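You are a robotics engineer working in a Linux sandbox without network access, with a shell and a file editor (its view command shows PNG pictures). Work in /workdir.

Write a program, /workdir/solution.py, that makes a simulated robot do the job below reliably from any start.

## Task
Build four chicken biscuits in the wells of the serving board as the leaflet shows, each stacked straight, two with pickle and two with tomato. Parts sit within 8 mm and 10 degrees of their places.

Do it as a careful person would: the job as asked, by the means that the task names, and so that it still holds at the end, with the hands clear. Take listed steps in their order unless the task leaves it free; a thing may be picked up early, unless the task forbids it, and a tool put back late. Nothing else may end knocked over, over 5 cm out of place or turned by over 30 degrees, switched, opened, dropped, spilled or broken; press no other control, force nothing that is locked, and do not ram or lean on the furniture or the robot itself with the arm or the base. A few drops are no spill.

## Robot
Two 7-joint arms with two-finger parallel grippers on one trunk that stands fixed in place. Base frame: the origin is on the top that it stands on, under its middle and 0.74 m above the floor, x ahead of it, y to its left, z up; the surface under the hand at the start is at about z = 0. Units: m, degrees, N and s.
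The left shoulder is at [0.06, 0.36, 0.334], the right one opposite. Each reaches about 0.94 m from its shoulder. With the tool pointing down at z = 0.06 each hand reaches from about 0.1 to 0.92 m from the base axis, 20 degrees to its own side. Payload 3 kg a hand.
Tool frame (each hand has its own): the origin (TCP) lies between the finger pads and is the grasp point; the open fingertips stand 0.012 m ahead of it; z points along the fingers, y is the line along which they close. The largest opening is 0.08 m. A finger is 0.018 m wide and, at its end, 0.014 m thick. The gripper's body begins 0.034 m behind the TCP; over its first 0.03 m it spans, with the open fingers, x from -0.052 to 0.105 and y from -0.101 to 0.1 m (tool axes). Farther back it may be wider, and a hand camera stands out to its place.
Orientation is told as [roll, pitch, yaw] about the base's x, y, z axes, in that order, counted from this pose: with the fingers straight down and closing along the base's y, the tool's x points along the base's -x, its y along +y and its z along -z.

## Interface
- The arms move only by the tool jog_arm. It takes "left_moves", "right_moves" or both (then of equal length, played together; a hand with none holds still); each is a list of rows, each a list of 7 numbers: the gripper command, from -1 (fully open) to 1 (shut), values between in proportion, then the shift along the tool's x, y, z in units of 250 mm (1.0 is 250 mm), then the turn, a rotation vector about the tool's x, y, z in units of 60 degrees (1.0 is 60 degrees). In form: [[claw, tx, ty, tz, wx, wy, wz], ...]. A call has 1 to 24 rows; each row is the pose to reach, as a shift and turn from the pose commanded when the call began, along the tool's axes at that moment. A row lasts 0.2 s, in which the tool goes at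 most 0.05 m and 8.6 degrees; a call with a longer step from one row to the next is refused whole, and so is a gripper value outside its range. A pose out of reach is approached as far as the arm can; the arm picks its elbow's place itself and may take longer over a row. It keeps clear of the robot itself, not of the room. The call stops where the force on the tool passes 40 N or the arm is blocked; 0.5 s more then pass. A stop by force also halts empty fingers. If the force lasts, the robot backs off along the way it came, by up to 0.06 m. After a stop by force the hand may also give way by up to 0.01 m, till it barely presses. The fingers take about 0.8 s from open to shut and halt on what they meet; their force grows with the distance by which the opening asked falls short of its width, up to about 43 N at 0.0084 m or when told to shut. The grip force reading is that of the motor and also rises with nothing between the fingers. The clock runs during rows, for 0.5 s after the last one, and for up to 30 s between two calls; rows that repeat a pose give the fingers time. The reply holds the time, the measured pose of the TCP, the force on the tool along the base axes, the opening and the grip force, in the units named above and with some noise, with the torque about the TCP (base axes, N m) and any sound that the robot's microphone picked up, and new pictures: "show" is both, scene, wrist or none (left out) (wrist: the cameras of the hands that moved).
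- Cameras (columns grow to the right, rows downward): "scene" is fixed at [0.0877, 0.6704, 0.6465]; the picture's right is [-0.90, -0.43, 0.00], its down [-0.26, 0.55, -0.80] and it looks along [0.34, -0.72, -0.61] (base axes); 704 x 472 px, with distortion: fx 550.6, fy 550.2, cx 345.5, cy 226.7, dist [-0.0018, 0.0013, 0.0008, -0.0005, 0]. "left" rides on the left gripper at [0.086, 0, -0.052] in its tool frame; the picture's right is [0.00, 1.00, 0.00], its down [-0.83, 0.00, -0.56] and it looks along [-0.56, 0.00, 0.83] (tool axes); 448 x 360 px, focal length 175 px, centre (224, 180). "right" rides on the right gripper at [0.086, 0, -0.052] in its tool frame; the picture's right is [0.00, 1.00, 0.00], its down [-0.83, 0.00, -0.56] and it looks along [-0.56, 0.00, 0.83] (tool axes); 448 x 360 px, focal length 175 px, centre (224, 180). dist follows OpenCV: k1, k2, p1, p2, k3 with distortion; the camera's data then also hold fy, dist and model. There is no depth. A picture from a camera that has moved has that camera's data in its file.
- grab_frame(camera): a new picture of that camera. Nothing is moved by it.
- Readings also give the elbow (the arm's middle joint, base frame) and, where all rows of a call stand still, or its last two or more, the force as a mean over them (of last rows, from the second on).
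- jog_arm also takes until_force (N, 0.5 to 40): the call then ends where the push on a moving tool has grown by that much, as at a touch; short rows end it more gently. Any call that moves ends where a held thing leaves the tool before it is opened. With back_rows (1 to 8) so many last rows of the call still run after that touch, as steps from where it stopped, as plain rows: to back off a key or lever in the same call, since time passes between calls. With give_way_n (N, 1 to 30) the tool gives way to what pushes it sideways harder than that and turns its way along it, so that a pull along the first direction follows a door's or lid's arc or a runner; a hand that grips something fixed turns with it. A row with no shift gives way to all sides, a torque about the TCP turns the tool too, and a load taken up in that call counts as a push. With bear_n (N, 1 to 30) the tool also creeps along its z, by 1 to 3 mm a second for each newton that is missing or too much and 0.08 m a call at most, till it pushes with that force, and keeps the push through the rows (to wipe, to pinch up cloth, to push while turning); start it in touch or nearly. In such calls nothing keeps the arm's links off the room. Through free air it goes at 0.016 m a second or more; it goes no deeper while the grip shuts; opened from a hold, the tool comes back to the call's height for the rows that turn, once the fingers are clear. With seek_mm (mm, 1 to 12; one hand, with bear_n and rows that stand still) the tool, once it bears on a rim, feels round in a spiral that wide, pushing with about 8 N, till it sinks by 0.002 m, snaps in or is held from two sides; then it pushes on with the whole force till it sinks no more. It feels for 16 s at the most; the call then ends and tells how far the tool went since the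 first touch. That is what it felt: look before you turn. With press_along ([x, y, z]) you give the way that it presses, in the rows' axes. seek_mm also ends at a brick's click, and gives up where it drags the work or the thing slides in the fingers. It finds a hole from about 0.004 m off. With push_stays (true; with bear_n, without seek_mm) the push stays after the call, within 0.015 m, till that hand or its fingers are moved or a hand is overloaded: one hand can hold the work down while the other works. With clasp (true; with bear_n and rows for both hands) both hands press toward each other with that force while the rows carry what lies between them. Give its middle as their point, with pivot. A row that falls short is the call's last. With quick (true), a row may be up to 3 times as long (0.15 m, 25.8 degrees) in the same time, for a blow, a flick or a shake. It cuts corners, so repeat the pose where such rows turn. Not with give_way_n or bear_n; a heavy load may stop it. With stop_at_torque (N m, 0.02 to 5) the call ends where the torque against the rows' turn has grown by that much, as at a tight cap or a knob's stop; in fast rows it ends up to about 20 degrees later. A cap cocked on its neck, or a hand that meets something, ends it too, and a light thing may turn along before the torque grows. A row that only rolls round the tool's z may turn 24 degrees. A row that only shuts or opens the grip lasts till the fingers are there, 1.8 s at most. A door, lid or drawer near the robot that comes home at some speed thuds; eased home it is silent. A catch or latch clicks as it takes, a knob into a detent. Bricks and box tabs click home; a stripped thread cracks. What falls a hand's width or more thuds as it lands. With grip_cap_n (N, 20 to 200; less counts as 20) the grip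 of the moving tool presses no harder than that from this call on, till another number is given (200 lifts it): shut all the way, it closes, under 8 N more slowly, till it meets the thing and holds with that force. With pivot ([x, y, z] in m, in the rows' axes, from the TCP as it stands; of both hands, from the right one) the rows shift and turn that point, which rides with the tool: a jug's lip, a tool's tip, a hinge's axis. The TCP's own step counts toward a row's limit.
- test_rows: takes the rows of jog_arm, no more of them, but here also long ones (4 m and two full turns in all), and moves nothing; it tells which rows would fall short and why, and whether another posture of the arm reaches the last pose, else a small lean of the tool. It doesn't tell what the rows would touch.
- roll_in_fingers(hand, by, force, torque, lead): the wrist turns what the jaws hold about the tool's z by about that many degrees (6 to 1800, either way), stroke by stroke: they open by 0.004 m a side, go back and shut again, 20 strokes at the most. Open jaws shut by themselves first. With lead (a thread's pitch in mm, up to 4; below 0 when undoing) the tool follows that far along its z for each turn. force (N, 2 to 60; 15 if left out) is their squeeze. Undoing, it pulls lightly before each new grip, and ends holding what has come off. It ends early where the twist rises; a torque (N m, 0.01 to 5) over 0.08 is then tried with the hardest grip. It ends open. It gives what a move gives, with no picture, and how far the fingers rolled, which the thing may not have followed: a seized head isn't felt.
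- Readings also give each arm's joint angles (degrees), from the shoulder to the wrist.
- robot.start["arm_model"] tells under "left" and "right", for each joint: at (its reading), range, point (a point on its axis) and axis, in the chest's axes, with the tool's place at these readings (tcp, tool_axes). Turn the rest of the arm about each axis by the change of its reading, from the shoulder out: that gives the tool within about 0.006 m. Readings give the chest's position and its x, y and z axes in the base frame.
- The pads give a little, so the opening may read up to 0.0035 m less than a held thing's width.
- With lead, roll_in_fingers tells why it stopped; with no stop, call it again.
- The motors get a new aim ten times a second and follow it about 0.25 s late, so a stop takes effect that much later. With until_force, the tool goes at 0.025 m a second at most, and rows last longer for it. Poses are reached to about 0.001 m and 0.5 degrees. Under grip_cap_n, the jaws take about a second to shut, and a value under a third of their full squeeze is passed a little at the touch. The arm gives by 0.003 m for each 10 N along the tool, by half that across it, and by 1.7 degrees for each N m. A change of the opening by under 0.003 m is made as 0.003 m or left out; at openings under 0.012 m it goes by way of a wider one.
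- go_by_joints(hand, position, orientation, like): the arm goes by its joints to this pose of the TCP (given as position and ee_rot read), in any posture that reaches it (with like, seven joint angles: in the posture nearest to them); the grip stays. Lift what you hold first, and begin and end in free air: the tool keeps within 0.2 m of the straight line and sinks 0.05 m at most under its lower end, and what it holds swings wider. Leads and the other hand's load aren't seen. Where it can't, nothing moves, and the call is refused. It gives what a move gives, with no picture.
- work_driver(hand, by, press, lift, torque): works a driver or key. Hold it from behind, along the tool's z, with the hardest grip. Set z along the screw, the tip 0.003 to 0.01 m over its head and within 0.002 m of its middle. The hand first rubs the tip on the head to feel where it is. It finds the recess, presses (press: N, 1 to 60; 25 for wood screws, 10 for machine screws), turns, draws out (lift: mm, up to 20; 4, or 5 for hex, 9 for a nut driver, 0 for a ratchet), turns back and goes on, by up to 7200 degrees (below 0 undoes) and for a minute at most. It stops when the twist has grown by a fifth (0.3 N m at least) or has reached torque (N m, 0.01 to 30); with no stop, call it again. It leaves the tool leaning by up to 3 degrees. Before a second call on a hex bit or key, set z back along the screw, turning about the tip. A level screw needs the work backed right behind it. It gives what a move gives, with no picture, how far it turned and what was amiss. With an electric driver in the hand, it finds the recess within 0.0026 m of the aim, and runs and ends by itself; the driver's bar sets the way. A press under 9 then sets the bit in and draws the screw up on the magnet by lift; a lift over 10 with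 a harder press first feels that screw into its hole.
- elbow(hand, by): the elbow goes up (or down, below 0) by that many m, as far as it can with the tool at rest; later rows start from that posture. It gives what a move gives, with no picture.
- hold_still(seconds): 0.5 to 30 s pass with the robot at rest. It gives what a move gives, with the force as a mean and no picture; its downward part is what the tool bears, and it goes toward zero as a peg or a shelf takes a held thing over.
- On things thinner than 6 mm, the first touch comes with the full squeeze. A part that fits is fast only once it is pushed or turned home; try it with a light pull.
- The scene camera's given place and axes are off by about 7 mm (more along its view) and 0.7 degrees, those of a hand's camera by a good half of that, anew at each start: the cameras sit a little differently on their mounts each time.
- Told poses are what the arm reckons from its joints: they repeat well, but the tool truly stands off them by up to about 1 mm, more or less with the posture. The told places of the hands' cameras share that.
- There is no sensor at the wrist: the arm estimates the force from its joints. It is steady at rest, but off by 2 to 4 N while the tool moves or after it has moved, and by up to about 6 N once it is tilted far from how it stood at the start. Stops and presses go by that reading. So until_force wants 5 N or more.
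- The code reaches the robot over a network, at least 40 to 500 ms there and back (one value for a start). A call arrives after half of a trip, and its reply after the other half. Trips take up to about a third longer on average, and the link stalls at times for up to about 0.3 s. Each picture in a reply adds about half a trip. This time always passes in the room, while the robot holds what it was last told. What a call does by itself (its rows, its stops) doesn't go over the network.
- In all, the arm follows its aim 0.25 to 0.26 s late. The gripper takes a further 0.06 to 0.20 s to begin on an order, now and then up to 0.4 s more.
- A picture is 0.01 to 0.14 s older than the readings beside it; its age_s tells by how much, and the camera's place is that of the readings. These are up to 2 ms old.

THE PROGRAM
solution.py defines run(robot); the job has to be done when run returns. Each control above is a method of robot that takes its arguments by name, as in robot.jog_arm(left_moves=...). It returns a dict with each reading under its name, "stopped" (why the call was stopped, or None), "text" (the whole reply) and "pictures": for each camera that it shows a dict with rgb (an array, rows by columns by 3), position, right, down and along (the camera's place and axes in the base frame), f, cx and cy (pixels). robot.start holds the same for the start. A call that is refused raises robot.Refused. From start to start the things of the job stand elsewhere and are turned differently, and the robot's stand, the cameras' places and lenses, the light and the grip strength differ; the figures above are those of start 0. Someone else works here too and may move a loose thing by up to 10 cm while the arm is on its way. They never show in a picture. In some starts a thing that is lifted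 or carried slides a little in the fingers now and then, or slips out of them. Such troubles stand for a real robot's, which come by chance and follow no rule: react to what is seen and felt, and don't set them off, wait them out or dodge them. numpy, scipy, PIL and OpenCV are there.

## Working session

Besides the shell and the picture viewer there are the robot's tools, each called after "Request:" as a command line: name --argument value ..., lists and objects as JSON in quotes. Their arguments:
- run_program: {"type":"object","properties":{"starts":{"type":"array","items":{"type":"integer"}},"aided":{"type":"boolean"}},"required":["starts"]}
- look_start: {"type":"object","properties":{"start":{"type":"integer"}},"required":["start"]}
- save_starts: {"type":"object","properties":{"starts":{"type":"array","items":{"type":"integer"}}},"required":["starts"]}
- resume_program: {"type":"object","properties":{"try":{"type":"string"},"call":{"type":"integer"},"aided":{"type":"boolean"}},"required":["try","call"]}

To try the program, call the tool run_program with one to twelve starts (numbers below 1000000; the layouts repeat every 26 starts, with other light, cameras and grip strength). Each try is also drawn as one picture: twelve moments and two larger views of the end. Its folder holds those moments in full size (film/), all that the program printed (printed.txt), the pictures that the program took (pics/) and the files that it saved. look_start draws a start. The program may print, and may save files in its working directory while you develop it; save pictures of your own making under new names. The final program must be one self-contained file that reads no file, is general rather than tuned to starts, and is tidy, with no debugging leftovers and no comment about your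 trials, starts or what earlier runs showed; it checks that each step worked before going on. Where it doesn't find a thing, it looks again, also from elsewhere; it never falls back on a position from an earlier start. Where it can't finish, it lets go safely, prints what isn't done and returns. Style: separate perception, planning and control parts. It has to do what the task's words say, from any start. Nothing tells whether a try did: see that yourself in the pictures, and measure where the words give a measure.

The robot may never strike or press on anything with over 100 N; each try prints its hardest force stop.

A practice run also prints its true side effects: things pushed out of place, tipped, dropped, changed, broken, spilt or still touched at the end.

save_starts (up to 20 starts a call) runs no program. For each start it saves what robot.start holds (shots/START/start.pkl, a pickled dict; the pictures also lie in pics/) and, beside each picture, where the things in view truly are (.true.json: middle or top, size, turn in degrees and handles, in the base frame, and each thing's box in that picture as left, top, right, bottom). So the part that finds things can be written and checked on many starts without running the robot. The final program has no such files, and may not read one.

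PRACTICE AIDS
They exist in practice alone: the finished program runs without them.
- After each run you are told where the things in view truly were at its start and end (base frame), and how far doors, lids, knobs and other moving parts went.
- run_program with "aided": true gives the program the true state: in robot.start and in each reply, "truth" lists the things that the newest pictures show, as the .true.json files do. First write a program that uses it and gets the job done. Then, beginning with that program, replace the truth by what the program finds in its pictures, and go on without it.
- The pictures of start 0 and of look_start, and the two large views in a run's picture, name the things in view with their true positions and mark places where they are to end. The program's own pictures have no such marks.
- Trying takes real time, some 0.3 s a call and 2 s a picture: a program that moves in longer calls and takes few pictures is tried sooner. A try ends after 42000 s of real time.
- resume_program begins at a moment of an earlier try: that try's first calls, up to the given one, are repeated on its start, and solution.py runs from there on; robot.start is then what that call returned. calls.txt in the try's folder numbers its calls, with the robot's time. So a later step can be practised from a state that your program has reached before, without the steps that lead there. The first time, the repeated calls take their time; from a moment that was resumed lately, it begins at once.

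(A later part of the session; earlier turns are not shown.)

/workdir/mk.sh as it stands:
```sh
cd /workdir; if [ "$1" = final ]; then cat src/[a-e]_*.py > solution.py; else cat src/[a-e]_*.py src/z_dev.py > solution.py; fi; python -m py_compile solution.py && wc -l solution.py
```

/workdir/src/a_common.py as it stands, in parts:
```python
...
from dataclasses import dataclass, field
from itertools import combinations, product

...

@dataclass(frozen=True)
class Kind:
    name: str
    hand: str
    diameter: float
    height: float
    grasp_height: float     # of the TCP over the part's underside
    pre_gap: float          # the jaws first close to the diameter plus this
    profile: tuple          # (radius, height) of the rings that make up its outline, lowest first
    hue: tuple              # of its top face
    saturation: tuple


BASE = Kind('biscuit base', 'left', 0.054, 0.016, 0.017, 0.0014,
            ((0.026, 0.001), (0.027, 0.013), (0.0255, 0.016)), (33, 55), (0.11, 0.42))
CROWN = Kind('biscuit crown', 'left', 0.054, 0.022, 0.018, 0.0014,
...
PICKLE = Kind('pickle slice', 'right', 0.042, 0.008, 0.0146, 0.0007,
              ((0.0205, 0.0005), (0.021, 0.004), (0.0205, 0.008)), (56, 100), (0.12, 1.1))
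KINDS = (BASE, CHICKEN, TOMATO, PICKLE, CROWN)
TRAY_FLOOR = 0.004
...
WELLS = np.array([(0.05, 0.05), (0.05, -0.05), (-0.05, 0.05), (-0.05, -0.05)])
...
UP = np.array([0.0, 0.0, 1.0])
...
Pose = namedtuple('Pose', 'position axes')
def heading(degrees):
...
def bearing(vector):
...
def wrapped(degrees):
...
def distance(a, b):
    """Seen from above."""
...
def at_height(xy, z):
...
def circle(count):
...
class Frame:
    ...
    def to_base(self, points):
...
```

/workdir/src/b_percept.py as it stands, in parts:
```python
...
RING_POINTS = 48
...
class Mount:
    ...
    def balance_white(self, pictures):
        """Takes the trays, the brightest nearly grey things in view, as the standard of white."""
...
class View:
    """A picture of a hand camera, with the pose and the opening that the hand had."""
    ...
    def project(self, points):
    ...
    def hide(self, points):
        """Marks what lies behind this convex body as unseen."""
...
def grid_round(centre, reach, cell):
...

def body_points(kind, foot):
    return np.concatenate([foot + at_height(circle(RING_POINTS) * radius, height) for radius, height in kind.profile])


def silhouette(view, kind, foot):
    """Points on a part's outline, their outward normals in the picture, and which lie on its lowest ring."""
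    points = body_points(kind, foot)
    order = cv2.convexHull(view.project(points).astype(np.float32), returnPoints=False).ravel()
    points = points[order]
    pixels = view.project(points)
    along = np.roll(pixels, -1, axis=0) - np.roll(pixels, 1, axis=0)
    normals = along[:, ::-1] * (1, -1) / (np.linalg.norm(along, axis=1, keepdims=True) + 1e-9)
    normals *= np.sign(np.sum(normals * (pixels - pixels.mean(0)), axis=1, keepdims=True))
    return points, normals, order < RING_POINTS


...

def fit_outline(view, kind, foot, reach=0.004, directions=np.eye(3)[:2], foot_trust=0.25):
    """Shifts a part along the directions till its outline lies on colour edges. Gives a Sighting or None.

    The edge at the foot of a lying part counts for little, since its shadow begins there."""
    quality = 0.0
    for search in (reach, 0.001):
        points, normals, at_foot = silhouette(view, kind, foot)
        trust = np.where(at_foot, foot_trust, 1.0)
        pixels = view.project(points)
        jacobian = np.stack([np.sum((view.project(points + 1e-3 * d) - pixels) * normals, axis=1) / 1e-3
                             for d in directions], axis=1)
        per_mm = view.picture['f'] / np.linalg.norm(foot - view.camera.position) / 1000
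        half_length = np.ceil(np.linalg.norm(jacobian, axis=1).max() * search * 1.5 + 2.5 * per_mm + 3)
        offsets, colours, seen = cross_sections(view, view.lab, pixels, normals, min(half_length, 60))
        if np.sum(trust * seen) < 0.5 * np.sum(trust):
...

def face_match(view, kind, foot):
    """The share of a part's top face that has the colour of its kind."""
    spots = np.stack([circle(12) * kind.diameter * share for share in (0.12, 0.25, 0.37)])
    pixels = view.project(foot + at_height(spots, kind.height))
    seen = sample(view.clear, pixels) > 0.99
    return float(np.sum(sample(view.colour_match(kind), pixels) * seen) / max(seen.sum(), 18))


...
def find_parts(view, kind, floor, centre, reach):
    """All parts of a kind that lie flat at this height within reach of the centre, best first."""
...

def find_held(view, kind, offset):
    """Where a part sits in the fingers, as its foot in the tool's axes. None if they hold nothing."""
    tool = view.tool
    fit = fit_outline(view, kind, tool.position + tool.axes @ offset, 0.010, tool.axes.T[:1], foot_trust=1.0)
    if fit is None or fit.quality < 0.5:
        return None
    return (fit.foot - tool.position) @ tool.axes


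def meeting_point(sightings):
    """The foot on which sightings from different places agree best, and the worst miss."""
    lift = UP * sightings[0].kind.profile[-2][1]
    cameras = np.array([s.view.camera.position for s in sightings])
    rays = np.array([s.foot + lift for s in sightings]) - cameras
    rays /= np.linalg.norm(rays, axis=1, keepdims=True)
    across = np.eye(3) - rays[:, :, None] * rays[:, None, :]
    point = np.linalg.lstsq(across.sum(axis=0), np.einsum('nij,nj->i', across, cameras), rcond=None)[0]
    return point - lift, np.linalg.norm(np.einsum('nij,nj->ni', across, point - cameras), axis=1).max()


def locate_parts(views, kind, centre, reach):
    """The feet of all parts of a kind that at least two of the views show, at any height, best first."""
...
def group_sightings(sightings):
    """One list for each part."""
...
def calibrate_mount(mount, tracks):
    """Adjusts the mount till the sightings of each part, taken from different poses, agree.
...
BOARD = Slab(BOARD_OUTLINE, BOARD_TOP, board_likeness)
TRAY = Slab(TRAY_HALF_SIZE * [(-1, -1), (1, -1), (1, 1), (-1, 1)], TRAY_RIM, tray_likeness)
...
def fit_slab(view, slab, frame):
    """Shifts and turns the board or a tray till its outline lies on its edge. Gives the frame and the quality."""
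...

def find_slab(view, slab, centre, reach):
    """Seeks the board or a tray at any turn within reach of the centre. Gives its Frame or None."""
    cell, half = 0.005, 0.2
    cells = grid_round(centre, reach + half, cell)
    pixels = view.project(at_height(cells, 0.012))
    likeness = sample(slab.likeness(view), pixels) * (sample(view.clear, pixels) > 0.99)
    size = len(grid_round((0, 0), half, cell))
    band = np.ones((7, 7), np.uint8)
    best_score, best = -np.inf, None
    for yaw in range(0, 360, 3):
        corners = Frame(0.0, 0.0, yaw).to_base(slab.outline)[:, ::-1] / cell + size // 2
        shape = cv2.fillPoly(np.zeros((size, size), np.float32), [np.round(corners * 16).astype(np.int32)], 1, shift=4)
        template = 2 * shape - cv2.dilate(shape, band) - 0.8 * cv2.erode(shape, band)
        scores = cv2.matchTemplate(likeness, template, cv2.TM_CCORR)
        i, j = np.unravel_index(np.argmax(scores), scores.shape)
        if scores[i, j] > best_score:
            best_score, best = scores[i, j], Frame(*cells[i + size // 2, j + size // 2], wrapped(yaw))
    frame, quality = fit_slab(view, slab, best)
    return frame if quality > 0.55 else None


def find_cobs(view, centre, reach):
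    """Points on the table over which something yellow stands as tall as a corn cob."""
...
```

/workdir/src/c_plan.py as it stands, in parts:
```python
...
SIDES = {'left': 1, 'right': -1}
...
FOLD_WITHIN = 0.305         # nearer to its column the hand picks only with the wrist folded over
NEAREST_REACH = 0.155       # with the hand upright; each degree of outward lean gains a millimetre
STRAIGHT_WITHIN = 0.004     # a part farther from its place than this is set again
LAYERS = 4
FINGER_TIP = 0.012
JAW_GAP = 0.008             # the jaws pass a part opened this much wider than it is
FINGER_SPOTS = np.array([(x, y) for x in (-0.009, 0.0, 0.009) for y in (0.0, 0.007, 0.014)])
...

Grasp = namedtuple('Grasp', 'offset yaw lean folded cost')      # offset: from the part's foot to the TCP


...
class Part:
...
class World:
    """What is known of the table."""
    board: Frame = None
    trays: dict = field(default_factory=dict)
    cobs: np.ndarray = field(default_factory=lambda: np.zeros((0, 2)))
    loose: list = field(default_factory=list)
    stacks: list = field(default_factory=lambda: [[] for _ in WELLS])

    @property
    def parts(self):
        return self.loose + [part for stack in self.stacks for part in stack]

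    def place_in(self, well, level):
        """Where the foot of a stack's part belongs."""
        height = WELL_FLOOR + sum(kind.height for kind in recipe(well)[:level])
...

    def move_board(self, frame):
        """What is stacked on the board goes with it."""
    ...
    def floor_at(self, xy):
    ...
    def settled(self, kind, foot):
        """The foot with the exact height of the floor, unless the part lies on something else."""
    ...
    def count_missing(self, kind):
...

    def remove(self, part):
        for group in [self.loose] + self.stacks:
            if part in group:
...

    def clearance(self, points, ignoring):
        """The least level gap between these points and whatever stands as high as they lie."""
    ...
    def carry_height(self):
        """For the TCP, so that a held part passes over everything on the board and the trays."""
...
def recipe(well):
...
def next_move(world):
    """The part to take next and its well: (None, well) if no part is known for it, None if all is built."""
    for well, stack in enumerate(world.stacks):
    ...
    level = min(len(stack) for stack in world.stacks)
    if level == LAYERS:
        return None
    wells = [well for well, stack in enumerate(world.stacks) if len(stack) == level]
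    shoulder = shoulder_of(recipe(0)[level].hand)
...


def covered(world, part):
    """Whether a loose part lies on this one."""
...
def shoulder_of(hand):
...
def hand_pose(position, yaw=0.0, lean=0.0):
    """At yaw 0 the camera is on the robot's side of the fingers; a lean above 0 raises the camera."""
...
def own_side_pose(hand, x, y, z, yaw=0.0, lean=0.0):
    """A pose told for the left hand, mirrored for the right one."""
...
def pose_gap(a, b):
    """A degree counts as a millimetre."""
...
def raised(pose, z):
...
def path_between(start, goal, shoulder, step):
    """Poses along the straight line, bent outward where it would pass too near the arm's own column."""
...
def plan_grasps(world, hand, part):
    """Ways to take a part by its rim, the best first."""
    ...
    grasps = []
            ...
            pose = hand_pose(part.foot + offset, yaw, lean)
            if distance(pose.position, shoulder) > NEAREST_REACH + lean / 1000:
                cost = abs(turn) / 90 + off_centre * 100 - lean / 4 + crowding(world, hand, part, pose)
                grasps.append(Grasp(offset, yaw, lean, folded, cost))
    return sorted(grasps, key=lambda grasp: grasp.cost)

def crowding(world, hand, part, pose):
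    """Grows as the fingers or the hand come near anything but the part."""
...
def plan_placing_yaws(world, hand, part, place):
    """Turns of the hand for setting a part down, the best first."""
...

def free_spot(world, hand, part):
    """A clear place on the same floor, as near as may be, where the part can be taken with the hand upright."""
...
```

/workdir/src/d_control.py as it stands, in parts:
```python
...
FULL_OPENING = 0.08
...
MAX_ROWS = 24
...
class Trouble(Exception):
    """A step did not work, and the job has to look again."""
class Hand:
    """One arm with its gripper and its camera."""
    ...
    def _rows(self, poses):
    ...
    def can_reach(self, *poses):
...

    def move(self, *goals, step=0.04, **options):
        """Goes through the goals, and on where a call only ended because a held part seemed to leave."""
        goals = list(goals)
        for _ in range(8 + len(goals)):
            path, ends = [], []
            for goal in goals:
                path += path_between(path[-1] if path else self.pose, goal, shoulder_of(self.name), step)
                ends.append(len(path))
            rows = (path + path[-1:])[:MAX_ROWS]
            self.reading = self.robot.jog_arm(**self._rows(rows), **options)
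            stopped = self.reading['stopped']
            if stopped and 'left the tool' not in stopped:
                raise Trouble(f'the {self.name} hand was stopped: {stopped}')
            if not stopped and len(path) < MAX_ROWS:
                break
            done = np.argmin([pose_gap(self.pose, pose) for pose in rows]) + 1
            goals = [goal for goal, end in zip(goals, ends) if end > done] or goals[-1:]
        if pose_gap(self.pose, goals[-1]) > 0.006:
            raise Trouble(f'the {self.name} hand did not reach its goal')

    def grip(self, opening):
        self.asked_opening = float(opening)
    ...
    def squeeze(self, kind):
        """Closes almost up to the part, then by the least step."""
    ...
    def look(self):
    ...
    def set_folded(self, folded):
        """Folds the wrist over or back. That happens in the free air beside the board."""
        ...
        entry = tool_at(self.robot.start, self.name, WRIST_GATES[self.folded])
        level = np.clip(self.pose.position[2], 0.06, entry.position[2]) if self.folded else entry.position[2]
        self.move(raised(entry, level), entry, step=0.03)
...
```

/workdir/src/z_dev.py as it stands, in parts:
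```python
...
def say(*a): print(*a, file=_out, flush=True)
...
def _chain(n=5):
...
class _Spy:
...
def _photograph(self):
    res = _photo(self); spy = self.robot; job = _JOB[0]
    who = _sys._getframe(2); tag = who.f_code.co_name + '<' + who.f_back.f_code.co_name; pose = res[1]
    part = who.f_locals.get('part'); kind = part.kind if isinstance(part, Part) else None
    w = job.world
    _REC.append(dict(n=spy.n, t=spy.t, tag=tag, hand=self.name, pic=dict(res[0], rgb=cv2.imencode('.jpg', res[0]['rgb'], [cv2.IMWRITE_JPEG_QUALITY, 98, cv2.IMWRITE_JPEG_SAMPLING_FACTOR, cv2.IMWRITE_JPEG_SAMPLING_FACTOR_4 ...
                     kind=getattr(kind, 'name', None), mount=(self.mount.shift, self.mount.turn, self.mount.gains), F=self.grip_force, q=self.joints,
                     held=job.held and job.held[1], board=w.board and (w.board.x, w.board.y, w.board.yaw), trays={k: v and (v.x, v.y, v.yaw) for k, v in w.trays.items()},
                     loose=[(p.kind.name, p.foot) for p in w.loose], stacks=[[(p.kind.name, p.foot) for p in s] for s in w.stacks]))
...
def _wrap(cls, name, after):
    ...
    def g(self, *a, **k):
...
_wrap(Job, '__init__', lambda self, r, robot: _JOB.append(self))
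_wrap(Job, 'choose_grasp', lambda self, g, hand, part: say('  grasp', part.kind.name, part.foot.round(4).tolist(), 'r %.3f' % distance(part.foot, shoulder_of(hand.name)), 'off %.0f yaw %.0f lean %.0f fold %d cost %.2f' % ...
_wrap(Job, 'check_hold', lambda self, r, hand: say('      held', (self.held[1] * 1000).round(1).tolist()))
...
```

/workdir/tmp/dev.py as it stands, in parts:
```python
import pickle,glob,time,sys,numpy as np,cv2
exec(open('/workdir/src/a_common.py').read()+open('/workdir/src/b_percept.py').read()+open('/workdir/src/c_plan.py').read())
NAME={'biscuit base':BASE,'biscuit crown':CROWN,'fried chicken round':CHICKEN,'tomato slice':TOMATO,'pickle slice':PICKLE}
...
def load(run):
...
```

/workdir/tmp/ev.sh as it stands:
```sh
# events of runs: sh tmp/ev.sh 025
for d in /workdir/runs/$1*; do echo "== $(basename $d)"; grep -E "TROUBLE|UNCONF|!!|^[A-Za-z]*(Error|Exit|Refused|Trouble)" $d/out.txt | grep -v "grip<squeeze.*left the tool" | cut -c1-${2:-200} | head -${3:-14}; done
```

```bash
cd /workdir && python - <<'EOF'
p='src/a_common.py'; t=open(p).read()
t=t.replace("(56, 100), (0.12, 1.1))","(56, 100), (0.075, 1.1))")
t=t.replace('''@dataclass(frozen=True)
class Frame:''','''def tilted(points, normal):
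    """The points, turned as a level thing is turned when its top comes to face this way."""
    axis = np.cross(UP, normal)
    return Rotation.from_rotvec(axis / np.sinc(np.arccos(min(normal[2], 1.0)) / np.pi)).apply(points)


@dataclass(frozen=True)
class Frame:''')
open(p,'w').write(t)

p='src/b_percept.py'; t=open(p).read()
t=t.replace('''def body_points(kind, foot):
    return np.concatenate([foot + at_height(circle(RING_POINTS) * radius, height) for radius, height in kind.profile])''','''def body_points(kind, foot, normal=UP):
    rings = [at_height(circle(RING_POINTS) * radius, height) for radius, height in kind.profile]
    return foot + tilted(np.concatenate(rings), normal)''')
t=t.replace('''def silhouette(view, kind, foot):''','''def silhouette(view, kind, foot, normal=UP):''')
t=t.replace("    points = body_points(kind, foot)\n","    points = body_points(kind, foot, normal)\n")
t=t.replace("directions=np.eye(3)[:2], foot_trust=0.25):","directions=np.eye(3)[:2], foot_trust=0.25, normal=UP):")
t=t.replace("at_foot = silhouette(view, kind, foot)","at_foot = silhouette(view, kind, foot, normal)")
t=t.replace('''def face_match(view, kind, foot):''','''def face_match(view, kind, foot, normal=UP):''')
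t=t.replace('''    spots = np.stack([circle(12) * kind.diameter * share for share in (0.12, 0.25, 0.37)])
    pixels = view.project(foot + at_height(spots, kind.height))
''','''    spots = np.concatenate([circle(12) * kind.diameter * share for share in (0.12, 0.25, 0.37)])
    pixels = view.project(foot + tilted(at_height(spots, kind.height), normal))[None]
''')
old=t[t.index('def find_held('):t.index('def meeting_point(')]
t=t.replace(old,'''def find_held(view, kind, foot, normal):
    """The Sighting of a held part, which may have slid along the jaws. None if they hold nothing."""
    along_jaws = np.cross(view.tool.axes[:, 1], normal)
    fit = fit_outline(view, kind, foot, 0.010, along_jaws[None], foot_trust=1.0, normal=normal)
    return fit if fit and fit.quality > 0.5 else None


''')
t=t.replace('''def find_slab(view, slab, centre, reach):
    """Seeks the board or a tray at any turn within reach of the centre. Gives its Frame or None."""''','''def find_slab(view, slab, centre, reach, last_seen=None):
    """Seeks the board or a tray at any turn within reach of the centre. Gives its Frame or None.

    Where the view leaves the turn in doubt, the one nearest to that last seen wins."""''')
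t=t.replace('''        scores = cv2.matchTemplate(likeness, template, cv2.TM_CCORR)
''','''        scores = cv2.matchTemplate(likeness, template, cv2.TM_CCORR)
        if last_seen and abs(wrapped(yaw - last_seen.yaw)) < 45:
            scores += 80
''')
open(p,'w').write(t)

p='src/c_plan.py'; t=open(p).read()
t=t.replace("FINGER_TIP = 0.012\n","WRIST_ROOM = 0.215          # a hand that hovers nearer to its column leans outward to keep its wrist this far off\nWRIST_HEIGHT = 0.21\nHOVER = 0.036               # over the grasp\nFINGER_TIP = 0.012\n")
t=t.replace('''Grasp = namedtuple('Grasp', 'offset yaw lean folded cost')      # offset: from the part's foot to the TCP
''','''
@dataclass(frozen=True)
class Grasp:
    offset: np.ndarray      # from the part's foot to the TCP
    yaw: float
    lean: float
    hover_lean: float
    folded: bool
    cost: float

    def pose(self, foot, share_of_hover=0.0):
        """On the way from the grasp (0) to the hover over it (1)."""
        lean = self.lean + share_of_hover * (self.hover_lean - self.lean)
        return hand_pose(foot + self.offset + UP * HOVER * share_of_hover, self.yaw, lean)
''')
t=t.replace('''            if distance(pose.position, shoulder) > NEAREST_REACH + lean / 1000:
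                cost = abs(turn) / 90 + off_centre * 100 - lean / 4 + crowding(world, hand, part, pose)
                grasps.append(Grasp(offset, yaw, lean, folded, cost))
''','''            reach = distance(pose.position, shoulder)
            if reach > NEAREST_REACH + lean / 1000:
                hover_lean = min(lean, -np.degrees(max(0.0, WRIST_ROOM - reach) / WRIST_HEIGHT))
                failures = sum(pose_gap(pose, failed) < 0.014 for failed in world.failed_grasps)
                cost = abs(turn) / 90 + off_centre * 100 - lean / 4 + 3 * failures + crowding(world, hand, part, pose)
                grasps.append(Grasp(offset, yaw, lean, hover_lean, folded, cost))
''')
t=t.replace('''    stacks: list = field(default_factory=lambda: [[] for _ in WELLS])
''','''    stacks: list = field(default_factory=lambda: [[] for _ in WELLS])
    failed_grasps: list = field(default_factory=list)
''')
old=t[t.index('def free_spot('):]
t=t.replace(old,'''def free_spots(world, hand, kind, near, folded):
    """Clear places beside the board that the hand reaches as its wrist is now, the nearest first."""
    least, most = (0.19, FOLD_WITHIN - 0.01) if folded else (FOLD_WITHIN + 0.025, 0.55)
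    for xy in sorted(grid_round(near, 0.3, 0.01).reshape(-1, 2), key=lambda xy: distance(xy, near)):
        if least < distance(xy, shoulder_of(hand)) < most and 0.15 < xy[0] < 0.45 and abs(xy[1]) < 0.48:
            spot = at_height(xy, world.floor_at(xy))
            rim = spot + at_height(circle(16) * kind.diameter / 2, 0.001)
            if spot[2] <= TRAY_FLOOR and world.clearance(np.vstack([spot, rim]), None) > 0.014:
                yield spot
''')
t=t.replace('''    def remove(self, part):''','''    def add(self, part):
        """A part that lies as it should on its stack counts as placed."""
        for well, stack in enumerate(self.stacks):
            if part.kind is (recipe(well) + (None,))[len(stack)] and len(stack) == min(map(len, self.stacks)):
                place = self.place_in(well, len(stack))
                if distance(part.foot, place) < STRAIGHT_WITHIN and abs(part.foot[2] - place[2]) < 0.004:
                    part.foot = at_height(part.foot, place[2])
                    return stack.append(part)
        self.loose.append(part)

    def remove(self, part):''')
open(p,'w').write(t)

p='src/d_control.py'; t=open(p).read()
old=t[t.index('    def move(self'):t.index('    def grip(self')]
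t=t.replace(old,'''    def move(self, *goals, step=0.04, **options):
        """Goes through the goals. A call that fell short, or ended as a held part seemed to leave, is followed up."""
        goals, stalls = list(goals), 0
        while stalls < 3:
            path, ends = [], []
            for goal in goals:
                path += path_between(path[-1] if path else self.pose, goal, shoulder_of(self.name), step)
                ends.append(len(path))
            rows = (path + path[-1:])[:MAX_ROWS]
            self.reading = self.robot.jog_arm(**self._rows(rows), **options)
            stopped = self.reading['stopped']
            if stopped and 'left the tool' not in stopped:
                raise Trouble(f'the {self.name} hand was {stopped}')
            done = np.argmin([pose_gap(self.pose, pose) for pose in rows]) + 1
            if done >= len(path) and pose_gap(self.pose, goals[-1]) < 0.004:
                return
            stalls += done < MAX_ROWS - 1
            goals = [goal for goal, end in zip(goals, ends) if end > done] or goals[-1:]
        raise Trouble(f'the {self.name} hand did not reach its goal')

''')
open(p,'w').write(t)
EOF
cat > src/e_job.py <<'EOF'


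# ======================================================================================================
# The job
# ======================================================================================================

# Poses of the left hand as x, y, z, yaw and lean; those of the right hand are their mirror images.
PARK = (0.40, 0.38, 0.25)
TRAY_VIEW = (0.34, 0.26, 0.19, 0, 30)
MIDDLE_VIEW = (0.38, 0.02, 0.19, 0, 30)
CALIBRATION_VIEWS = (TRAY_VIEW, (0.37, 0.30, 0.13, 45, 20), (0.33, 0.20, 0.13, -55, 20), MIDDLE_VIEW)
SURVEY_VIEWS = (TRAY_VIEW, (0.42, 0.32, 0.17, 0, 25), (0.40, 0.17, 0.17, 0, 25), (0.33, 0.08, 0.17, 0, 30),
                (0.40, -0.07, 0.17, 0, 25))
FURTHER_VIEWS = ((0.38, -0.03, 0.26, -20, 20), (0.32, 0.10, 0.24, -30, 36), (0.40, 0.20, 0.26, -20, 15),
                 (0.36, 0.30, 0.26, 0, 38), (0.40, 0.42, 0.24, 20, 30))
TABLE_MIDDLE = np.array([0.29, 0.0])
GUARD_FORCE = 10
MAX_SETBACKS = 16

Hold = namedtuple('Hold', 'part offset normal')     # the held part's foot and its normal, in the tool's axes


class Job:
    def __init__(self, robot):
        self.robot = robot
        self.hands = {name: Hand(robot, name) for name in SIDES}
        self.world = World()
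        self.hand = None        # the one that is out of its parking place
        self.hold = None

    # ---------------------------------------------------------------------------------------- getting about

    def use(self, name):
        """Turns to this hand, once the other one has made room."""
        if self.hand and self.hand.name != name:
            self.park()
        self.hand = self.hands[name]

    def park(self):
        hand = self.hand
        hand.set_folded(False)
        pose = own_side_pose(hand.name, *PARK)
        hand.move(raised(pose, max(PARK[2], hand.pose.position[2])), pose, step=0.045)

    def travel(self, goal, step=0.04):
        """Up, across and down to a pose in the free air."""
        here, folded = self.hand.pose, self.hand.folded
        height = FOLDED_HEIGHT if folded else self.world.carry_height()
        goals = [raised(here, height)] if here.position[2] < height - 0.008 else []
        if folded and here.position[2] > height + 0.008:
            goals.append(raised(here, height))
        if goal.position[2] < height - 0.008:
            goals.append(raised(goal, height))
        self.hand.move(*goals, goal, step=step)

    # ---------------------------------------------------------------------------------------- looking

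    def look_from(self, pose):
        self.hand.set_folded(False)
        self.travel(own_side_pose(self.hand.name, *pose))
        view = self.hand.look()
        if self.hold:
            view.hide(body_points(self.hold.part.kind, *self.held_pose()))
        return view

    def look_for(self, kind, foot):
        """The foot of a part that should lie near this one; if the hand does not see it, it looks from higher up."""
        hand = self.hand
        view = hand.look()
        sightings = find_parts(view, kind, foot[2], foot, 0.02)
        if not sightings:
            start = hand.pose
            away = at_height(heading(bearing(start.position[:2] - shoulder_of(hand.name))) * 0.04, 0.025)
            hand.move(Pose(start.position + away, start.axes))
            sightings = find_parts(hand.look(), kind, foot[2], foot, 0.02)
            hand.move(start)
        if not sightings:
            raise Trouble(f'a {kind.name} is not where it should be')
        return sightings[0].foot, view

    def calibrate(self):
        """Corrects the hand's camera by the parts on its tray, and takes stock of that side."""
        hand = self.hand
        views = [self.look_from(pose) for pose in CALIBRATION_VIEWS]
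        hand.mount.balance_white([view.picture for view in views[:3]])
        views = [View(view.picture, hand.mount, view.tool, view.opening) for view in views]
        centre = TABLE_MIDDLE + (0, 0.25 * SIDES[hand.name])
        for _ in range(3):
            tracks = group_sightings([s for view in views for kind in KINDS if kind.hand == hand.name
                                      for s in find_parts(view, kind, TRAY_FLOOR, centre, 0.28) if s.quality > 0.65])
            calibrate_mount(hand.mount, [track for track in tracks if len(track) > 1])
        self.world.trays[hand.name] = find_slab(views[0], TRAY, centre, 0.15)
        if hand.name == 'right':
            self.world.cobs = find_cobs(views[0], centre, 0.35)
        self.find_board(views[-1])
        self.note_loose(views)

    def board_view(self):
        board = self.world.board
        x, y = np.clip((board.x + 0.09, board.y * SIDES[self.hand.name]), (0.32, -0.12), (0.42, 0.15))
        return x, y, 0.19, 0, 30

    def find_board(self, view=None):
        """Gives the view in which it was found."""
        world = self.world
        for pose in (self.board_view() if world.board else MIDDLE_VIEW,) + FURTHER_VIEWS[:3]:
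            view = view or self.look_from(pose)
            board = find_slab(view, BOARD, TABLE_MIDDLE, 0.2, world.board)
            if board:
                world.move_board(board)
                return view
            view = None
        raise Trouble('the board was not found')

    def note_loose(self, views):
        """Replaces what is known of the loose parts of this hand's kinds."""
        world = self.world
        kinds = [kind for kind in KINDS if kind.hand == self.hand.name]
        world.loose = [part for part in world.loose if part.kind not in kinds]
        centre = TABLE_MIDDLE + (0, 0.12 * SIDES[self.hand.name])
        found = []
        for kind in kinds:
            feet = [foot for foot in locate_parts(views, kind, centre, 0.4)
                    if all(np.linalg.norm(foot - part.foot) > 0.012 for part in world.parts if part.kind is kind)]
            found += [(kind, foot) for foot in feet[:world.count_missing(kind)]]
        for kind, foot in sorted(found, key=lambda pair: pair[1][2]):
            world.add(Part(kind, world.settled(kind, foot)))

    def unseen_stacks(self, views):
        """Notes where the top part of each stack is. Gives the stacks whose top is not there."""
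        unseen = []
        for stack in self.world.stacks:
            if stack and not covered(self.world, stack[-1]):
                top = stack[-1]
                sightings = [s for view in views for s in find_parts(view, top.kind, top.foot[2], top.foot, 0.02)]
                if sightings:
                    top.foot = np.median([s.foot for s in sightings], axis=0)
                else:
                    unseen.append(stack)
        return unseen

    def survey(self, poses=SURVEY_VIEWS):
        """Takes stock of this hand's side and of the board."""
        self.hand.asked_opening = FULL_OPENING
        views = [self.look_from(pose) for pose in poses]
        views.append(self.find_board())
        self.note_loose(views)
        for stack in self.unseen_stacks(views):
            stack.pop()
            self.note_loose(views)

    def inspect_board(self):
        self.hand.asked_opening = FULL_OPENING
        views = [self.find_board()]
        if self.unseen_stacks(views) and self.unseen_stacks(views + [self.look_from(FURTHER_VIEWS[0])]):
            raise Trouble('a stack is not as it was left')

    # ---------------------------------------------------------------------------------------- taking

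    def choose_grasp(self, part):
        hand = self.hand
        grasps = plan_grasps(self.world, hand.name, part)
        if grasps:
            hand.set_folded(grasps[0].folded)
        for grasp in grasps[:60]:
            if hand.can_reach(grasp.pose(part.foot, 1.0), grasp.pose(part.foot)):
                return grasp
        raise Trouble(f'a {part.kind.name} is out of reach')

    def newcomers(self, view, part):
        """Parts that have been put beside this one since the last survey."""
        world = self.world
        if part.foot[2] > TRAY_FLOOR:
            return []
        return [Part(kind, s.foot) for kind in KINDS if kind.hand == self.hand.name
                for s in find_parts(view, kind, part.foot[2], part.foot, 0.085)
                if s.quality > 0.7 and all(distance(s.foot, known.foot) > 0.015 for known in world.parts)]

    def pick(self, part):
        """Takes the part and lifts it a little. Gives the grasp."""
        hand, world, kind = self.hand, self.world, part.kind
        for _ in range(4):
            grasp = self.choose_grasp(part)
            world.failed_grasps.append(grasp.pose(part.foot))
            hand.asked_opening = kind.diameter + JAW_GAP
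            self.travel(grasp.pose(part.foot, 1.0))
            expected, (part.foot, view) = part.foot, self.look_for(kind, part.foot)
            newcomers = self.newcomers(view, part)
            if distance(part.foot, expected) < 0.006 and not newcomers:
                break
            world.loose += newcomers
            world.failed_grasps.pop()
        else:
            raise Trouble(f'a {kind.name} does not lie still')
        pose = grasp.pose(part.foot)
        hand.move(grasp.pose(part.foot, min(1.0, (kind.height + FINGER_TIP + 0.008 - kind.grasp_height) / HOVER)))
        hand.move(pose, step=0.005, until_force=GUARD_FORCE)
        hand.squeeze(kind)
        world.remove(part)
        self.hold = Hold(part, -grasp.offset @ pose.axes, UP @ pose.axes)
        outward = at_height(heading(bearing(part.foot[:2] - shoulder_of(hand.name))), 0.0)
        hand.move(grasp.pose(part.foot + outward * (0.012 if grasp.hover_lean else 0.0), 1.0), step=0.012)
        self.check_hold()
        world.failed_grasps.pop()
        return grasp

    def held_pose(self):
        """The held part's foot and its normal."""
        tool = self.hand.pose
        return tool.position + tool.axes @ self.hold.offset, tool.axes @ self.hold.normal

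    def check_hold(self):
        """Notes where the held part sits now. Gives the view."""
        hand, kind = self.hand, self.hold.part.kind
        view = hand.look()
        foot, normal = self.held_pose()
        fit = find_held(view, kind, foot, normal)
        if fit is None or (hand.grip_force < 0.6 and face_match(view, kind, fit.foot, normal) < 0.7):
            self.hold = None
            raise Trouble(f'a {kind.name} slipped out of the fingers')
        if np.linalg.norm(fit.foot - foot) > 0.0025:
            self.hold = self.hold._replace(offset=(fit.foot - view.tool.position) @ view.tool.axes)
        view.hide(body_points(kind, *self.held_pose()))
        return view

    # ---------------------------------------------------------------------------------------- placing

    def placing_pose(self, place, yaw):
        """The pose in which the held part stands level on the place."""
        normal = self.hold.normal
        axes = hand_pose(place, yaw, np.degrees(np.arctan2(normal[0], -normal[2]))).axes
        return Pose(place - axes @ self.hold.offset, axes)

    def set_down(self, place, yaw):
        """Lowers the held part onto the place, lets go and rises."""
        hand, part = self.hand, self.hold.part
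        pose = self.placing_pose(place, yaw)
        height = pose.position[2]
        hand.move(raised(pose, max(hand.pose.position[2], height + HOVER)), raised(pose, height + 0.012), step=0.018)
        try:
            hand.move(raised(pose, height + 0.0005), step=0.004, until_force=GUARD_FORCE)
        except Trouble:
            if hand.pose.position[2] > height + 0.007:
                raise
        hand.grip(part.kind.diameter + JAW_GAP)
        self.hold, part.foot = None, place
        hand.move(raised(pose, height + HOVER), step=0.015)

    def put_aside(self):
        """Lays the held part on a clear spot nearby."""
        hand, world, part = self.hand, self.world, self.hold.part
        for spot in islice(free_spots(world, hand.name, part.kind, hand.pose.position, hand.folded), 40):
            middle = bearing(shoulder_of(hand.name) - spot[:2]) if hand.folded else 0.0
            for yaw in middle + np.array([0, -30, 30, -60, 60]):
                pose = self.placing_pose(spot, yaw)
                over = raised(pose, pose.position[2] + HOVER)
                if crowding(world, hand.name, Part(part.kind, spot), pose) < 0.5 and hand.can_reach(over, pose):
                    self.travel(over, step=0.025)
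                    self.set_down(spot, yaw)
                    world.loose.append(part)
                    return
        raise Trouble(f'there is no room to lay a {part.kind.name} aside')

    def hover_over(self, well):
        """Brings the held part to where the camera sees its place. Gives the yaw and the pose."""
        hand, world = self.hand, self.world
        place = world.place_in(well, len(world.stacks[well]))
        for yaw in plan_placing_yaws(world, hand.name, self.hold.part, place):
            pose = self.placing_pose(place, yaw)
            over = Pose(pose.position + at_height(heading(yaw) * 0.025, 0.045), pose.axes)
            if hand.can_reach(over, pose):
                self.travel(over, step=0.03)
                return yaw, over
        raise Trouble('a well is out of reach')

    def well_confirmed(self, view, well):
        """Whether the view shows the well, or the top of its stack, where it is thought to be."""
        world = self.world
        if world.stacks[well]:
            top = world.stacks[well][-1]
            return any(distance(s.foot, top.foot) < 0.005 for s in find_parts(view, top.kind, top.foot[2], top.foot, 0.02))
        board, quality = fit_slab(view, BOARD, world.board)
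        return quality > 0.5 and distance(board.to_base(WELLS[well]), world.place_in(well, 0)) < 0.005

    def place(self, well):
        hand, world = self.hand, self.world
        part, stack = self.hold.part, world.stacks[well]
        hand.set_folded(False)
        yaw, over = self.hover_over(well)
        if not self.well_confirmed(self.check_hold(), well):
            if stack in self.unseen_stacks([self.find_board(), self.look_from(SURVEY_VIEWS[-1])]):
                raise Trouble('a stack is not as it was left')
            yaw, over = self.hover_over(well)
            self.check_hold()
        self.set_down(world.place_in(well, len(stack)), yaw)
        hand.move(over)
        part.foot = self.look_for(part.kind, part.foot)[0]
        part.placings += 1
        stack.append(part)

    def bring(self, part, well):
        self.use(part.kind.hand)
        if self.pick(part).lean:
            self.put_aside()
            self.pick(part)
        self.place(well)

    # ---------------------------------------------------------------------------------------- the whole

    def withdraw(self):
        """Frees the hand and takes it out of the way of the parts."""
        hand = self.hand
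        if not self.hold:
            hand.grip(min(max(hand.opening + 0.004, hand.asked_opening), FULL_OPENING))
        here = hand.pose
        if hand.folded:
            outward = heading(bearing(here.position[:2] - shoulder_of(hand.name)))
            hand.move(Pose(at_height(here.position[:2] + 0.015 * outward, FOLDED_HEIGHT), here.axes), step=0.012)
        else:
            hand.move(raised(here, max(here.position[2], self.world.carry_height())), step=0.015)
        if self.hold:
            self.check_hold()
            self.put_aside()

    def build(self):
        """Moves parts till a look at the board shows all stacks finished."""
        world = self.world
        inspected = None
        while True:
            part, well = next_move(world)
            level = min(len(stack) for stack in world.stacks)
            if level and level != inspected and (part is None or part in world.loose):
                inspected = level
                self.inspect_board()
            elif well is None:
                return
            elif part is None:
                self.use(recipe(well)[level].hand)
                self.survey(SURVEY_VIEWS + FURTHER_VIEWS)
                if next_move(world)[0] is None and level == min(len(stack) for stack in world.stacks):
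                    raise SystemExit('missing')
            else:
                self.bring(part, well)

    def note(self, trouble):
        print(trouble)

    def do(self):
        for name in ('left', 'right'):
            self.use(name)
        self.calibrate()
        self.use('left')
        self.calibrate()
        troubled = False
        for _ in range(MAX_SETBACKS):
            try:
                if troubled:
                    self.withdraw()
                    self.survey()
                self.build()
                break
            except Trouble as trouble:
                self.note(trouble)
                troubled = True
        self.park()


def run(robot):
    Job(robot).do()
EOF
python - <<'EOF'
p='/workdir/src/a_common.py'; t=open(p).read()
t=t.replace("import combinations, product","import combinations, islice, product"); open(p,'w').write(t)
p='/workdir/src/c_plan.py'; t=open(p).read()
t=t.replace("WRIST_HEIGHT = 0.21\n","WRIST_HEIGHT = 0.21\nFOLDED_HEIGHT = 0.06        # at which the hand travels with its wrist folded over\n")
t=t.replace('''"""The part to take next and its well: (None, well) if no part is known for it, None if all is built."""''','''"""The part to take next and its well. The part is None if none is known for it, both if all is built."""''')
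t=t.replace('''    if level == LAYERS:
        return None
''','''    if level == LAYERS:
        return None, None
''')
open(p,'w').write(t)
p='/workdir/src/d_control.py'; t=open(p).read()
t=t.replace("np.clip(self.pose.position[2], 0.06, entry","np.clip(self.pose.position[2], FOLDED_HEIGHT, entry"); open(p,'w').write(t)
p='/workdir/src/z_dev.py'; t=open(p).read()
t=t.replace("held=job.held and job.held[1]","held=job.hold and job.hold[1:]")
t=t.replace("""    part = who.f_locals.get('part'); kind = part.kind if isinstance(part, Part) else None
""","""    kind = who.f_locals.get('kind') if who.f_code.co_name in ('look_for', 'check_hold') else None
""")
t=t.replace("tag = who.f_code.co_name + '<' + who.f_back.f_code.co_name","tag = '<'.join([c for c in _chain(5)[1:] if c[0] not in '~<'][:2])")
t=t[:t.index("_wrap(Job, 'choose_grasp'")]+'''_wrap(Job, 'choose_grasp', lambda self, g, part: say('  grasp', part.kind.name, part.foot.round(4).tolist(), 'r %.3f' % distance(part.foot, shoulder_of(self.hand.name)), 'off %.0f yaw %.0f lean %.0f/%.0f fold %d cost %.2f' % (np.hypot(*g.offset[:2]) * 1000, g.yaw, g.lean, g.hover_lean, g.folded, g.cost)))
_fh = find_held
def find_held(view, kind, foot, normal):
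    f = _fh(view, kind, foot, normal)
    say('      held', f and (((f.foot - view.tool.position) @ view.tool.axes * 1000).round(1).tolist(), 'q %.2f face %.2f' % (f.quality, face_match(view, kind, f.foot, normal)))); return f
_wrap(Job, 'place', lambda self, r, well: say('      placed', well, self.world.stacks[well][-1].foot.round(4).tolist(), 'off %.1f' % (1000 * distance(self.world.stacks[well][-1].foot, self.world.place_in(well, 0)))))
_wrap(Job, 'find_board', lambda self, r, *a: say('  board %.4f %.4f %.1f' % (self.world.board.x, self.world.board.y, self.world.board.yaw)))
_wrap(Job, 'note_loose', lambda self, r, views: say('  loose', [(p.kind.name[-8:], p.foot.round(3).tolist()) for p in self.world.loose if p.kind.hand == self.hand.name]))
_wrap(Job, 'unseen_stacks', lambda self, r, views: say('  stacks', [(len(s), s and round(1000 * distance(s[-1].foot, self.world.place_in(w, 0)), 1)) for w, s in enumerate(self.world.stacks)], 'UNSEEN %d' % len(r) if r else ''))
_wrap(Job, 'well_confirmed', lambda self, r, view, well: r or say('  UNCONFIRMED', well))
_run = run
def run(robot):
    try: _run(_Spy(robot))
    except BaseException: say(_tb.format_exc())
    _pk.dump(_REC, open('rec.pkl', 'wb'))
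'''
open(p,'w').write(t)
EOF
sed -i 's/TROUBLE|UNCONF|!!/TROUBLE|UNCONF|UNSEEN|!!/; s/grep -v "grip<squeeze.\*left the tool"/grep -vE "squeeze.*left the tool|go_by_joints REFUSED"/' tmp/ev.sh
sh mk.sh; python -m pyflakes solution.py 2>/dev/null | head; cat > tmp/t13.py <<'EOF'
exec(open('/workdir/tmp/dev.py').read())
print(tilted(np.array([[0,0,1.],[1,0,0]]),np.array([0.6,0,0.8])),tilted(np.array([[0,0,1.]]),UP))
P=hand_pose((0,0,0),30,-19); n=UP@P.axes; print(n,np.degrees(np.arctan2(n[0],-n[2])))
R=load('025_start0')
for r in R:
    if r['n'] in (275,293):
        v=view(r); b=Frame(*r['board']); print(b)
        if r['held'] is not None: v.hide(body_points(PICKLE,r['pos']+r['axes']@r['held'],-r['axes'][:,2]))
        print(find_slab(v,BOARD,np.array([.29,0]),0.2),find_slab(v,BOARD,np.array([.29,0]),0.2,b),find_slab(v,BOARD,np.array([.29,0]),0.2,Frame(0,0,100)), len(find_parts(v,PICKLE,0.047,np.array([.229,-.013]),0.02)))
EOF
python tmp/t13.py
```

```text
1321 solution.py
[[ 0.6  0.   0.8]
 [ 0.8  0.  -0.6]] [[0. 0. 1.]]
[-3.25568154e-01  1.38777878e-17 -9.45518576e-01] -19.000000000000004
Frame(x=np.float64(0.28609212053231714), y=np.float64(-0.05540616537955756), yaw=np.float64(8.360253234284611))
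Frame(x=np.float64(0.28592380682833113), y=np.float64(-0.05544208508261483), yaw=np.float64(8.483399487611845)) Frame(x=np.float64(0.28592380682833113), y=np.float64(-0.05544208508261483), yaw=np.float64(8.483399487611845)) Frame(x=np.float64(0.28592380682833113), y=np.float64(-0.05544208508261483), yaw=np.float64(8.483399487611845)) 1
Frame(x=np.float64(0.28594382192343365), y=np.float64(-0.055425579349014806), yaw=np.float64(8.425826139572205))
Frame(x=np.float64(0.2855232722313428), y=np.float64(-0.05553330604620494), yaw=np.float64(8.295607234790918)) Frame(x=np.float64(0.2855232722313428), y=np.float64(-0.05553330604620494), yaw=np.float64(8.295607234790918)) Frame(x=np.float64(0.2855442960348769), y=np.float64(-0.05566385336247965), yaw=np.float64(98.32453461113141)) 1
```

```bash
cd /workdir && python - <<'EOF'
p='/workdir/src/e_job.py'; t=open(p).read()
t=t.replace('''        for name in ('left', 'right'):
            self.use(name)
        self.calibrate()
        self.use('left')
        self.calibrate()
''','''        for self.hand in self.hands.values():
            self.park()
        for name in ('right', 'left'):
            self.use(name)
            self.calibrate()
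''')
open(p,'w').write(t)
EOF
sh mk.sh
```

```text
1321 solution.py
```

Request:
run_program --starts '[0,12,9]' --aided true

```text
start 0: the program ran to its end; ended at 565 s after 383 calls; force stops 0; side effects: none; picture: runs/028_start0/film.png
truly, at the start (base frame, m): serving board middle [0.322, -0.05, 0.009], turned -82.0 degrees; biscuit base middle [0.202, 0.161, 0.012], turned -95.0 degrees; fried chicken round middle [0.232, -0.25, 0.013], turned -58.0 degrees; pickle slice middle [0.234, -0.35, 0.008], turned -27.0 degrees; biscuit crown middle [0.211, 0.261, 0.015], turned -2.0 degrees; biscuit base middle [0.272, 0.155, 0.012], turned -28.0 degrees; fried chicken round middle [0.302, -0.248, 0.013], turned 9.0 degrees; tomato slice middle [0.304, -0.348, 0.008], turned 40.0 degrees; biscuit crown middle [0.281, 0.254, 0.015], turned 65.0 degrees; biscuit base middle [0.341, 0.148, 0.012], turned 39.0 degrees; fried chicken round middle [0.372, -0.246, 0.013], turned 76.0 degrees; tomato slice middle [0.374, -0.346, 0.008], turned 107.0 degrees; biscuit crown middle [0.35, 0.248, 0.015], turned 132.0 degrees; biscuit base middle [0.411, 0.142, 0.012], turned 106.0 degrees; fried chicken round middle [0.442, -0.245, 0.013], turned 143.0 degrees; pickle slice middle [0.444, -0.345, 0.008], turned 174.0 degrees
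truly, at the end (base frame, m): serving board middle [0.322, -0.05, 0.009], turned -82.0 degrees; biscuit base middle [0.229, -0.013, 0.022], turned 119.0 degrees; fried chicken round middle [0.242, -0.111, 0.038], turned 90.0 degrees; pickle slice middle [0.34, -0.097, 0.051], turned -170.0 degrees; biscuit crown middle [0.23, -0.014, 0.066], turned -149.0 degrees; biscuit base middle [0.33, 0.001, 0.022], turned -28.0 degrees; fried chicken round middle [0.344, -0.097, 0.038], turned 144.0 degrees; tomato slice middle [0.244, -0.112, 0.051], turned 157.0 degrees; biscuit crown middle [0.33, 0.001, 0.066], turned -70.0 degrees; biscuit base middle [0.244, -0.112, 0.022], turned 9.0 degrees; fried chicken round middle [0.23, -0.011, 0.038], turned 116.0 degrees; tomato slice middle [0.328, 0.001, 0.051], turned 167.0 degrees; biscuit crown middle [0.243, -0.112, 0.066], turned 101.0 degrees; biscuit base middle [0.343, -0.097, 0.022], turned 86.0 degrees; fried chicken round middle [0.328, 0.003, 0.038], turned 143.0 degrees; pickle slice middle [0.23, -0.013, 0.051], turned 174.0 degrees

start 12: the program ran to its end; ended at 633 s after 479 calls; force stops 0; side effects: none; picture: runs/028_start12/film.png
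truly, at the start (base frame, m): serving board middle [0.33, 0.057, 0.009], turned -85.0 degrees; biscuit base middle [0.174, 0.295, 0.012], turned -97.0 degrees; fried chicken round middle [0.157, -0.132, 0.013], turned -59.0 degrees; pickle slice middle [0.158, -0.232, 0.008], turned -28.0 degrees; biscuit crown middle [0.186, 0.394, 0.015], turned -4.0 degrees; biscuit base middle [0.244, 0.286, 0.012], turned -30.0 degrees; fried chicken round middle [0.227, -0.131, 0.013], turned 8.0 degrees; tomato slice middle [0.228, -0.231, 0.008], turned 39.0 degrees; biscuit crown middle [0.256, 0.385, 0.015], turned 63.0 degrees; biscuit base middle [0.313, 0.278, 0.012], turned 37.0 degrees; fried chicken round middle [0.297, -0.131, 0.013], turned 75.0 degrees; tomato slice middle [0.298, -0.231, 0.008], turned 106.0 degrees; biscuit crown middle [0.325, 0.377, 0.015], turned 130.0 degrees; biscuit base middle [0.383, 0.269, 0.012], turned 104.0 degrees; fried chicken round middle [0.367, -0.13, 0.013], turned 142.0 degrees; pickle slice middle [0.368, -0.23, 0.008], turned 173.0 degrees
truly, at the end (base frame, m): serving board middle [0.33, 0.057, 0.009], turned -85.0 degrees; biscuit base middle [0.242, 0.099, 0.022], turned 113.0 degrees; fried chicken round middle [0.251, -0.001, 0.038], turned 125.0 degrees; biscuit crown middle [0.242, 0.1, 0.066], turned 82.0 degrees; biscuit base middle [0.342, 0.108, 0.022], turned -168.0 degrees; fried chicken round middle [0.35, 0.008, 0.038], turned 134.0 degrees; biscuit crown middle [0.341, 0.108, 0.066], turned -145.0 degrees; biscuit base middle [0.251, -0.001, 0.022], turned -94.0 degrees; fried chicken round middle [0.241, 0.098, 0.038], turned 116.0 degrees; biscuit crown middle [0.252, -0.001, 0.066], turned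 -84.0 degrees; biscuit base middle [0.35, 0.009, 0.022], turned 84.0 degrees; fried chicken round middle [0.339, 0.109, 0.038], turned 172.0 degrees; biscuit crown middle [0.352, 0.008, 0.066], turned -123.0 degrees; corn cob middle [0.417, -0.364, 0.038], turned 110.0 degrees; corn cob middle [0.417, -0.432, 0.038], turned 150.0 degrees; corn cob middle [0.335, -0.364, 0.038], turned 30.0 degrees

start 9: the program ran to its end; ended at 633 s after 398 calls; force stops 0; side effects: none; picture: runs/028_start9/film.png
truly, at the start (base frame, m): serving board middle [0.355, -0.033, 0.009], turned 91.0 degrees; biscuit base middle [0.216, 0.166, 0.012], turned -77.0 degrees; fried chicken round middle [0.221, -0.221, 0.013], turned -64.0 degrees; pickle slice middle [0.213, -0.321, 0.008], turned -33.0 degrees; biscuit crown middle [0.194, 0.264, 0.015], turned 16.0 degrees; biscuit base middle [0.284, 0.181, 0.012], turned -10.0 degrees; fried chicken round middle [0.291, -0.227, 0.013], turned 3.0 degrees; tomato slice middle [0.283, -0.327, 0.008], turned 34.0 degrees; biscuit crown middle [0.262, 0.279, 0.015], turned 83.0 degrees; biscuit base middle [0.353, 0.197, 0.012], turned 57.0 degrees; fried chicken round middle [0.36, -0.233, 0.013], turned 70.0 degrees; tomato slice middle [0.352, -0.333, 0.008], turned 101.0 degrees; biscuit crown middle [0.331, 0.294, 0.015], turned 150.0 degrees; biscuit base middle [0.421, 0.212, 0.012], turned 124.0 degrees; fried chicken round middle [0.43, -0.239, 0.013], turned 137.0 degrees; pickle slice middle [0.422, -0.338, 0.008], turned 168.0 degrees
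truly, at the end (base frame, m): serving board middle [0.355, -0.033, 0.009], turned 91.0 degrees; biscuit base middle [0.34, 0.016, 0.022], turned 124.0 degrees; fried chicken round middle [0.342, -0.083, 0.038], turned 86.0 degrees; biscuit crown middle [0.34, 0.015, 0.066], turned -148.0 degrees; biscuit base middle [0.439, 0.017, 0.022], turned -152.0 degrees; fried chicken round middle [0.338, 0.017, 0.038], turned 143.0 degrees; tomato slice middle [0.341, -0.084, 0.051], turned -174.0 degrees; biscuit crown middle [0.442, 0.017, 0.066], turned -76.0 degrees; biscuit base middle [0.342, -0.084, 0.022], turned 87.0 degrees; fried chicken round middle [0.44, -0.081, 0.038], turned 40.0 degrees; tomato slice middle [0.44, 0.017, 0.051], turned -114.0 degrees; biscuit crown middle [0.342, -0.084, 0.066], turned -7.0 degrees; biscuit base middle [0.441, -0.082, 0.022], turned 134.0 degrees; fried chicken round middle [0.438, 0.019, 0.038], turned 137.0 degrees; pickle slice middle [0.441, -0.083, 0.051], turned 139.0 degrees; biscuit crown middle [0.442, -0.084, 0.066], turned -123.0 degrees
```

```bash
cd /workdir; sh tmp/ev.sh 028
```

```text
== 028_start0
TROUBLE 64 a biscuit base is not where it should be
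== 028_start12
  !! call 382 jog_arm move<pick<bring<build<do t 512.6 None [('left hand out of reach, approached as far as the arm can', "row 5 (row 5: the arm would meet the robot's body; short by 0.007 m and 1.0 d
  !! call 383 jog_arm move<pick<bring<build<do t 513.4 None [('left hand out of reach, approached as far as the arm can', "row 1 (row 1: the arm would meet the robot's body; short by 0.003 m and 1.0 d
  !! call 384 jog_arm move<pick<bring<build<do t 514.2 None [('left hand out of reach, approached as far as the arm can', "row 1 (row 1: the arm would meet the robot's body; short by 0.004 m and 1.0 d
TROUBLE 384 the left hand did not reach its goal
== 028_start9
```

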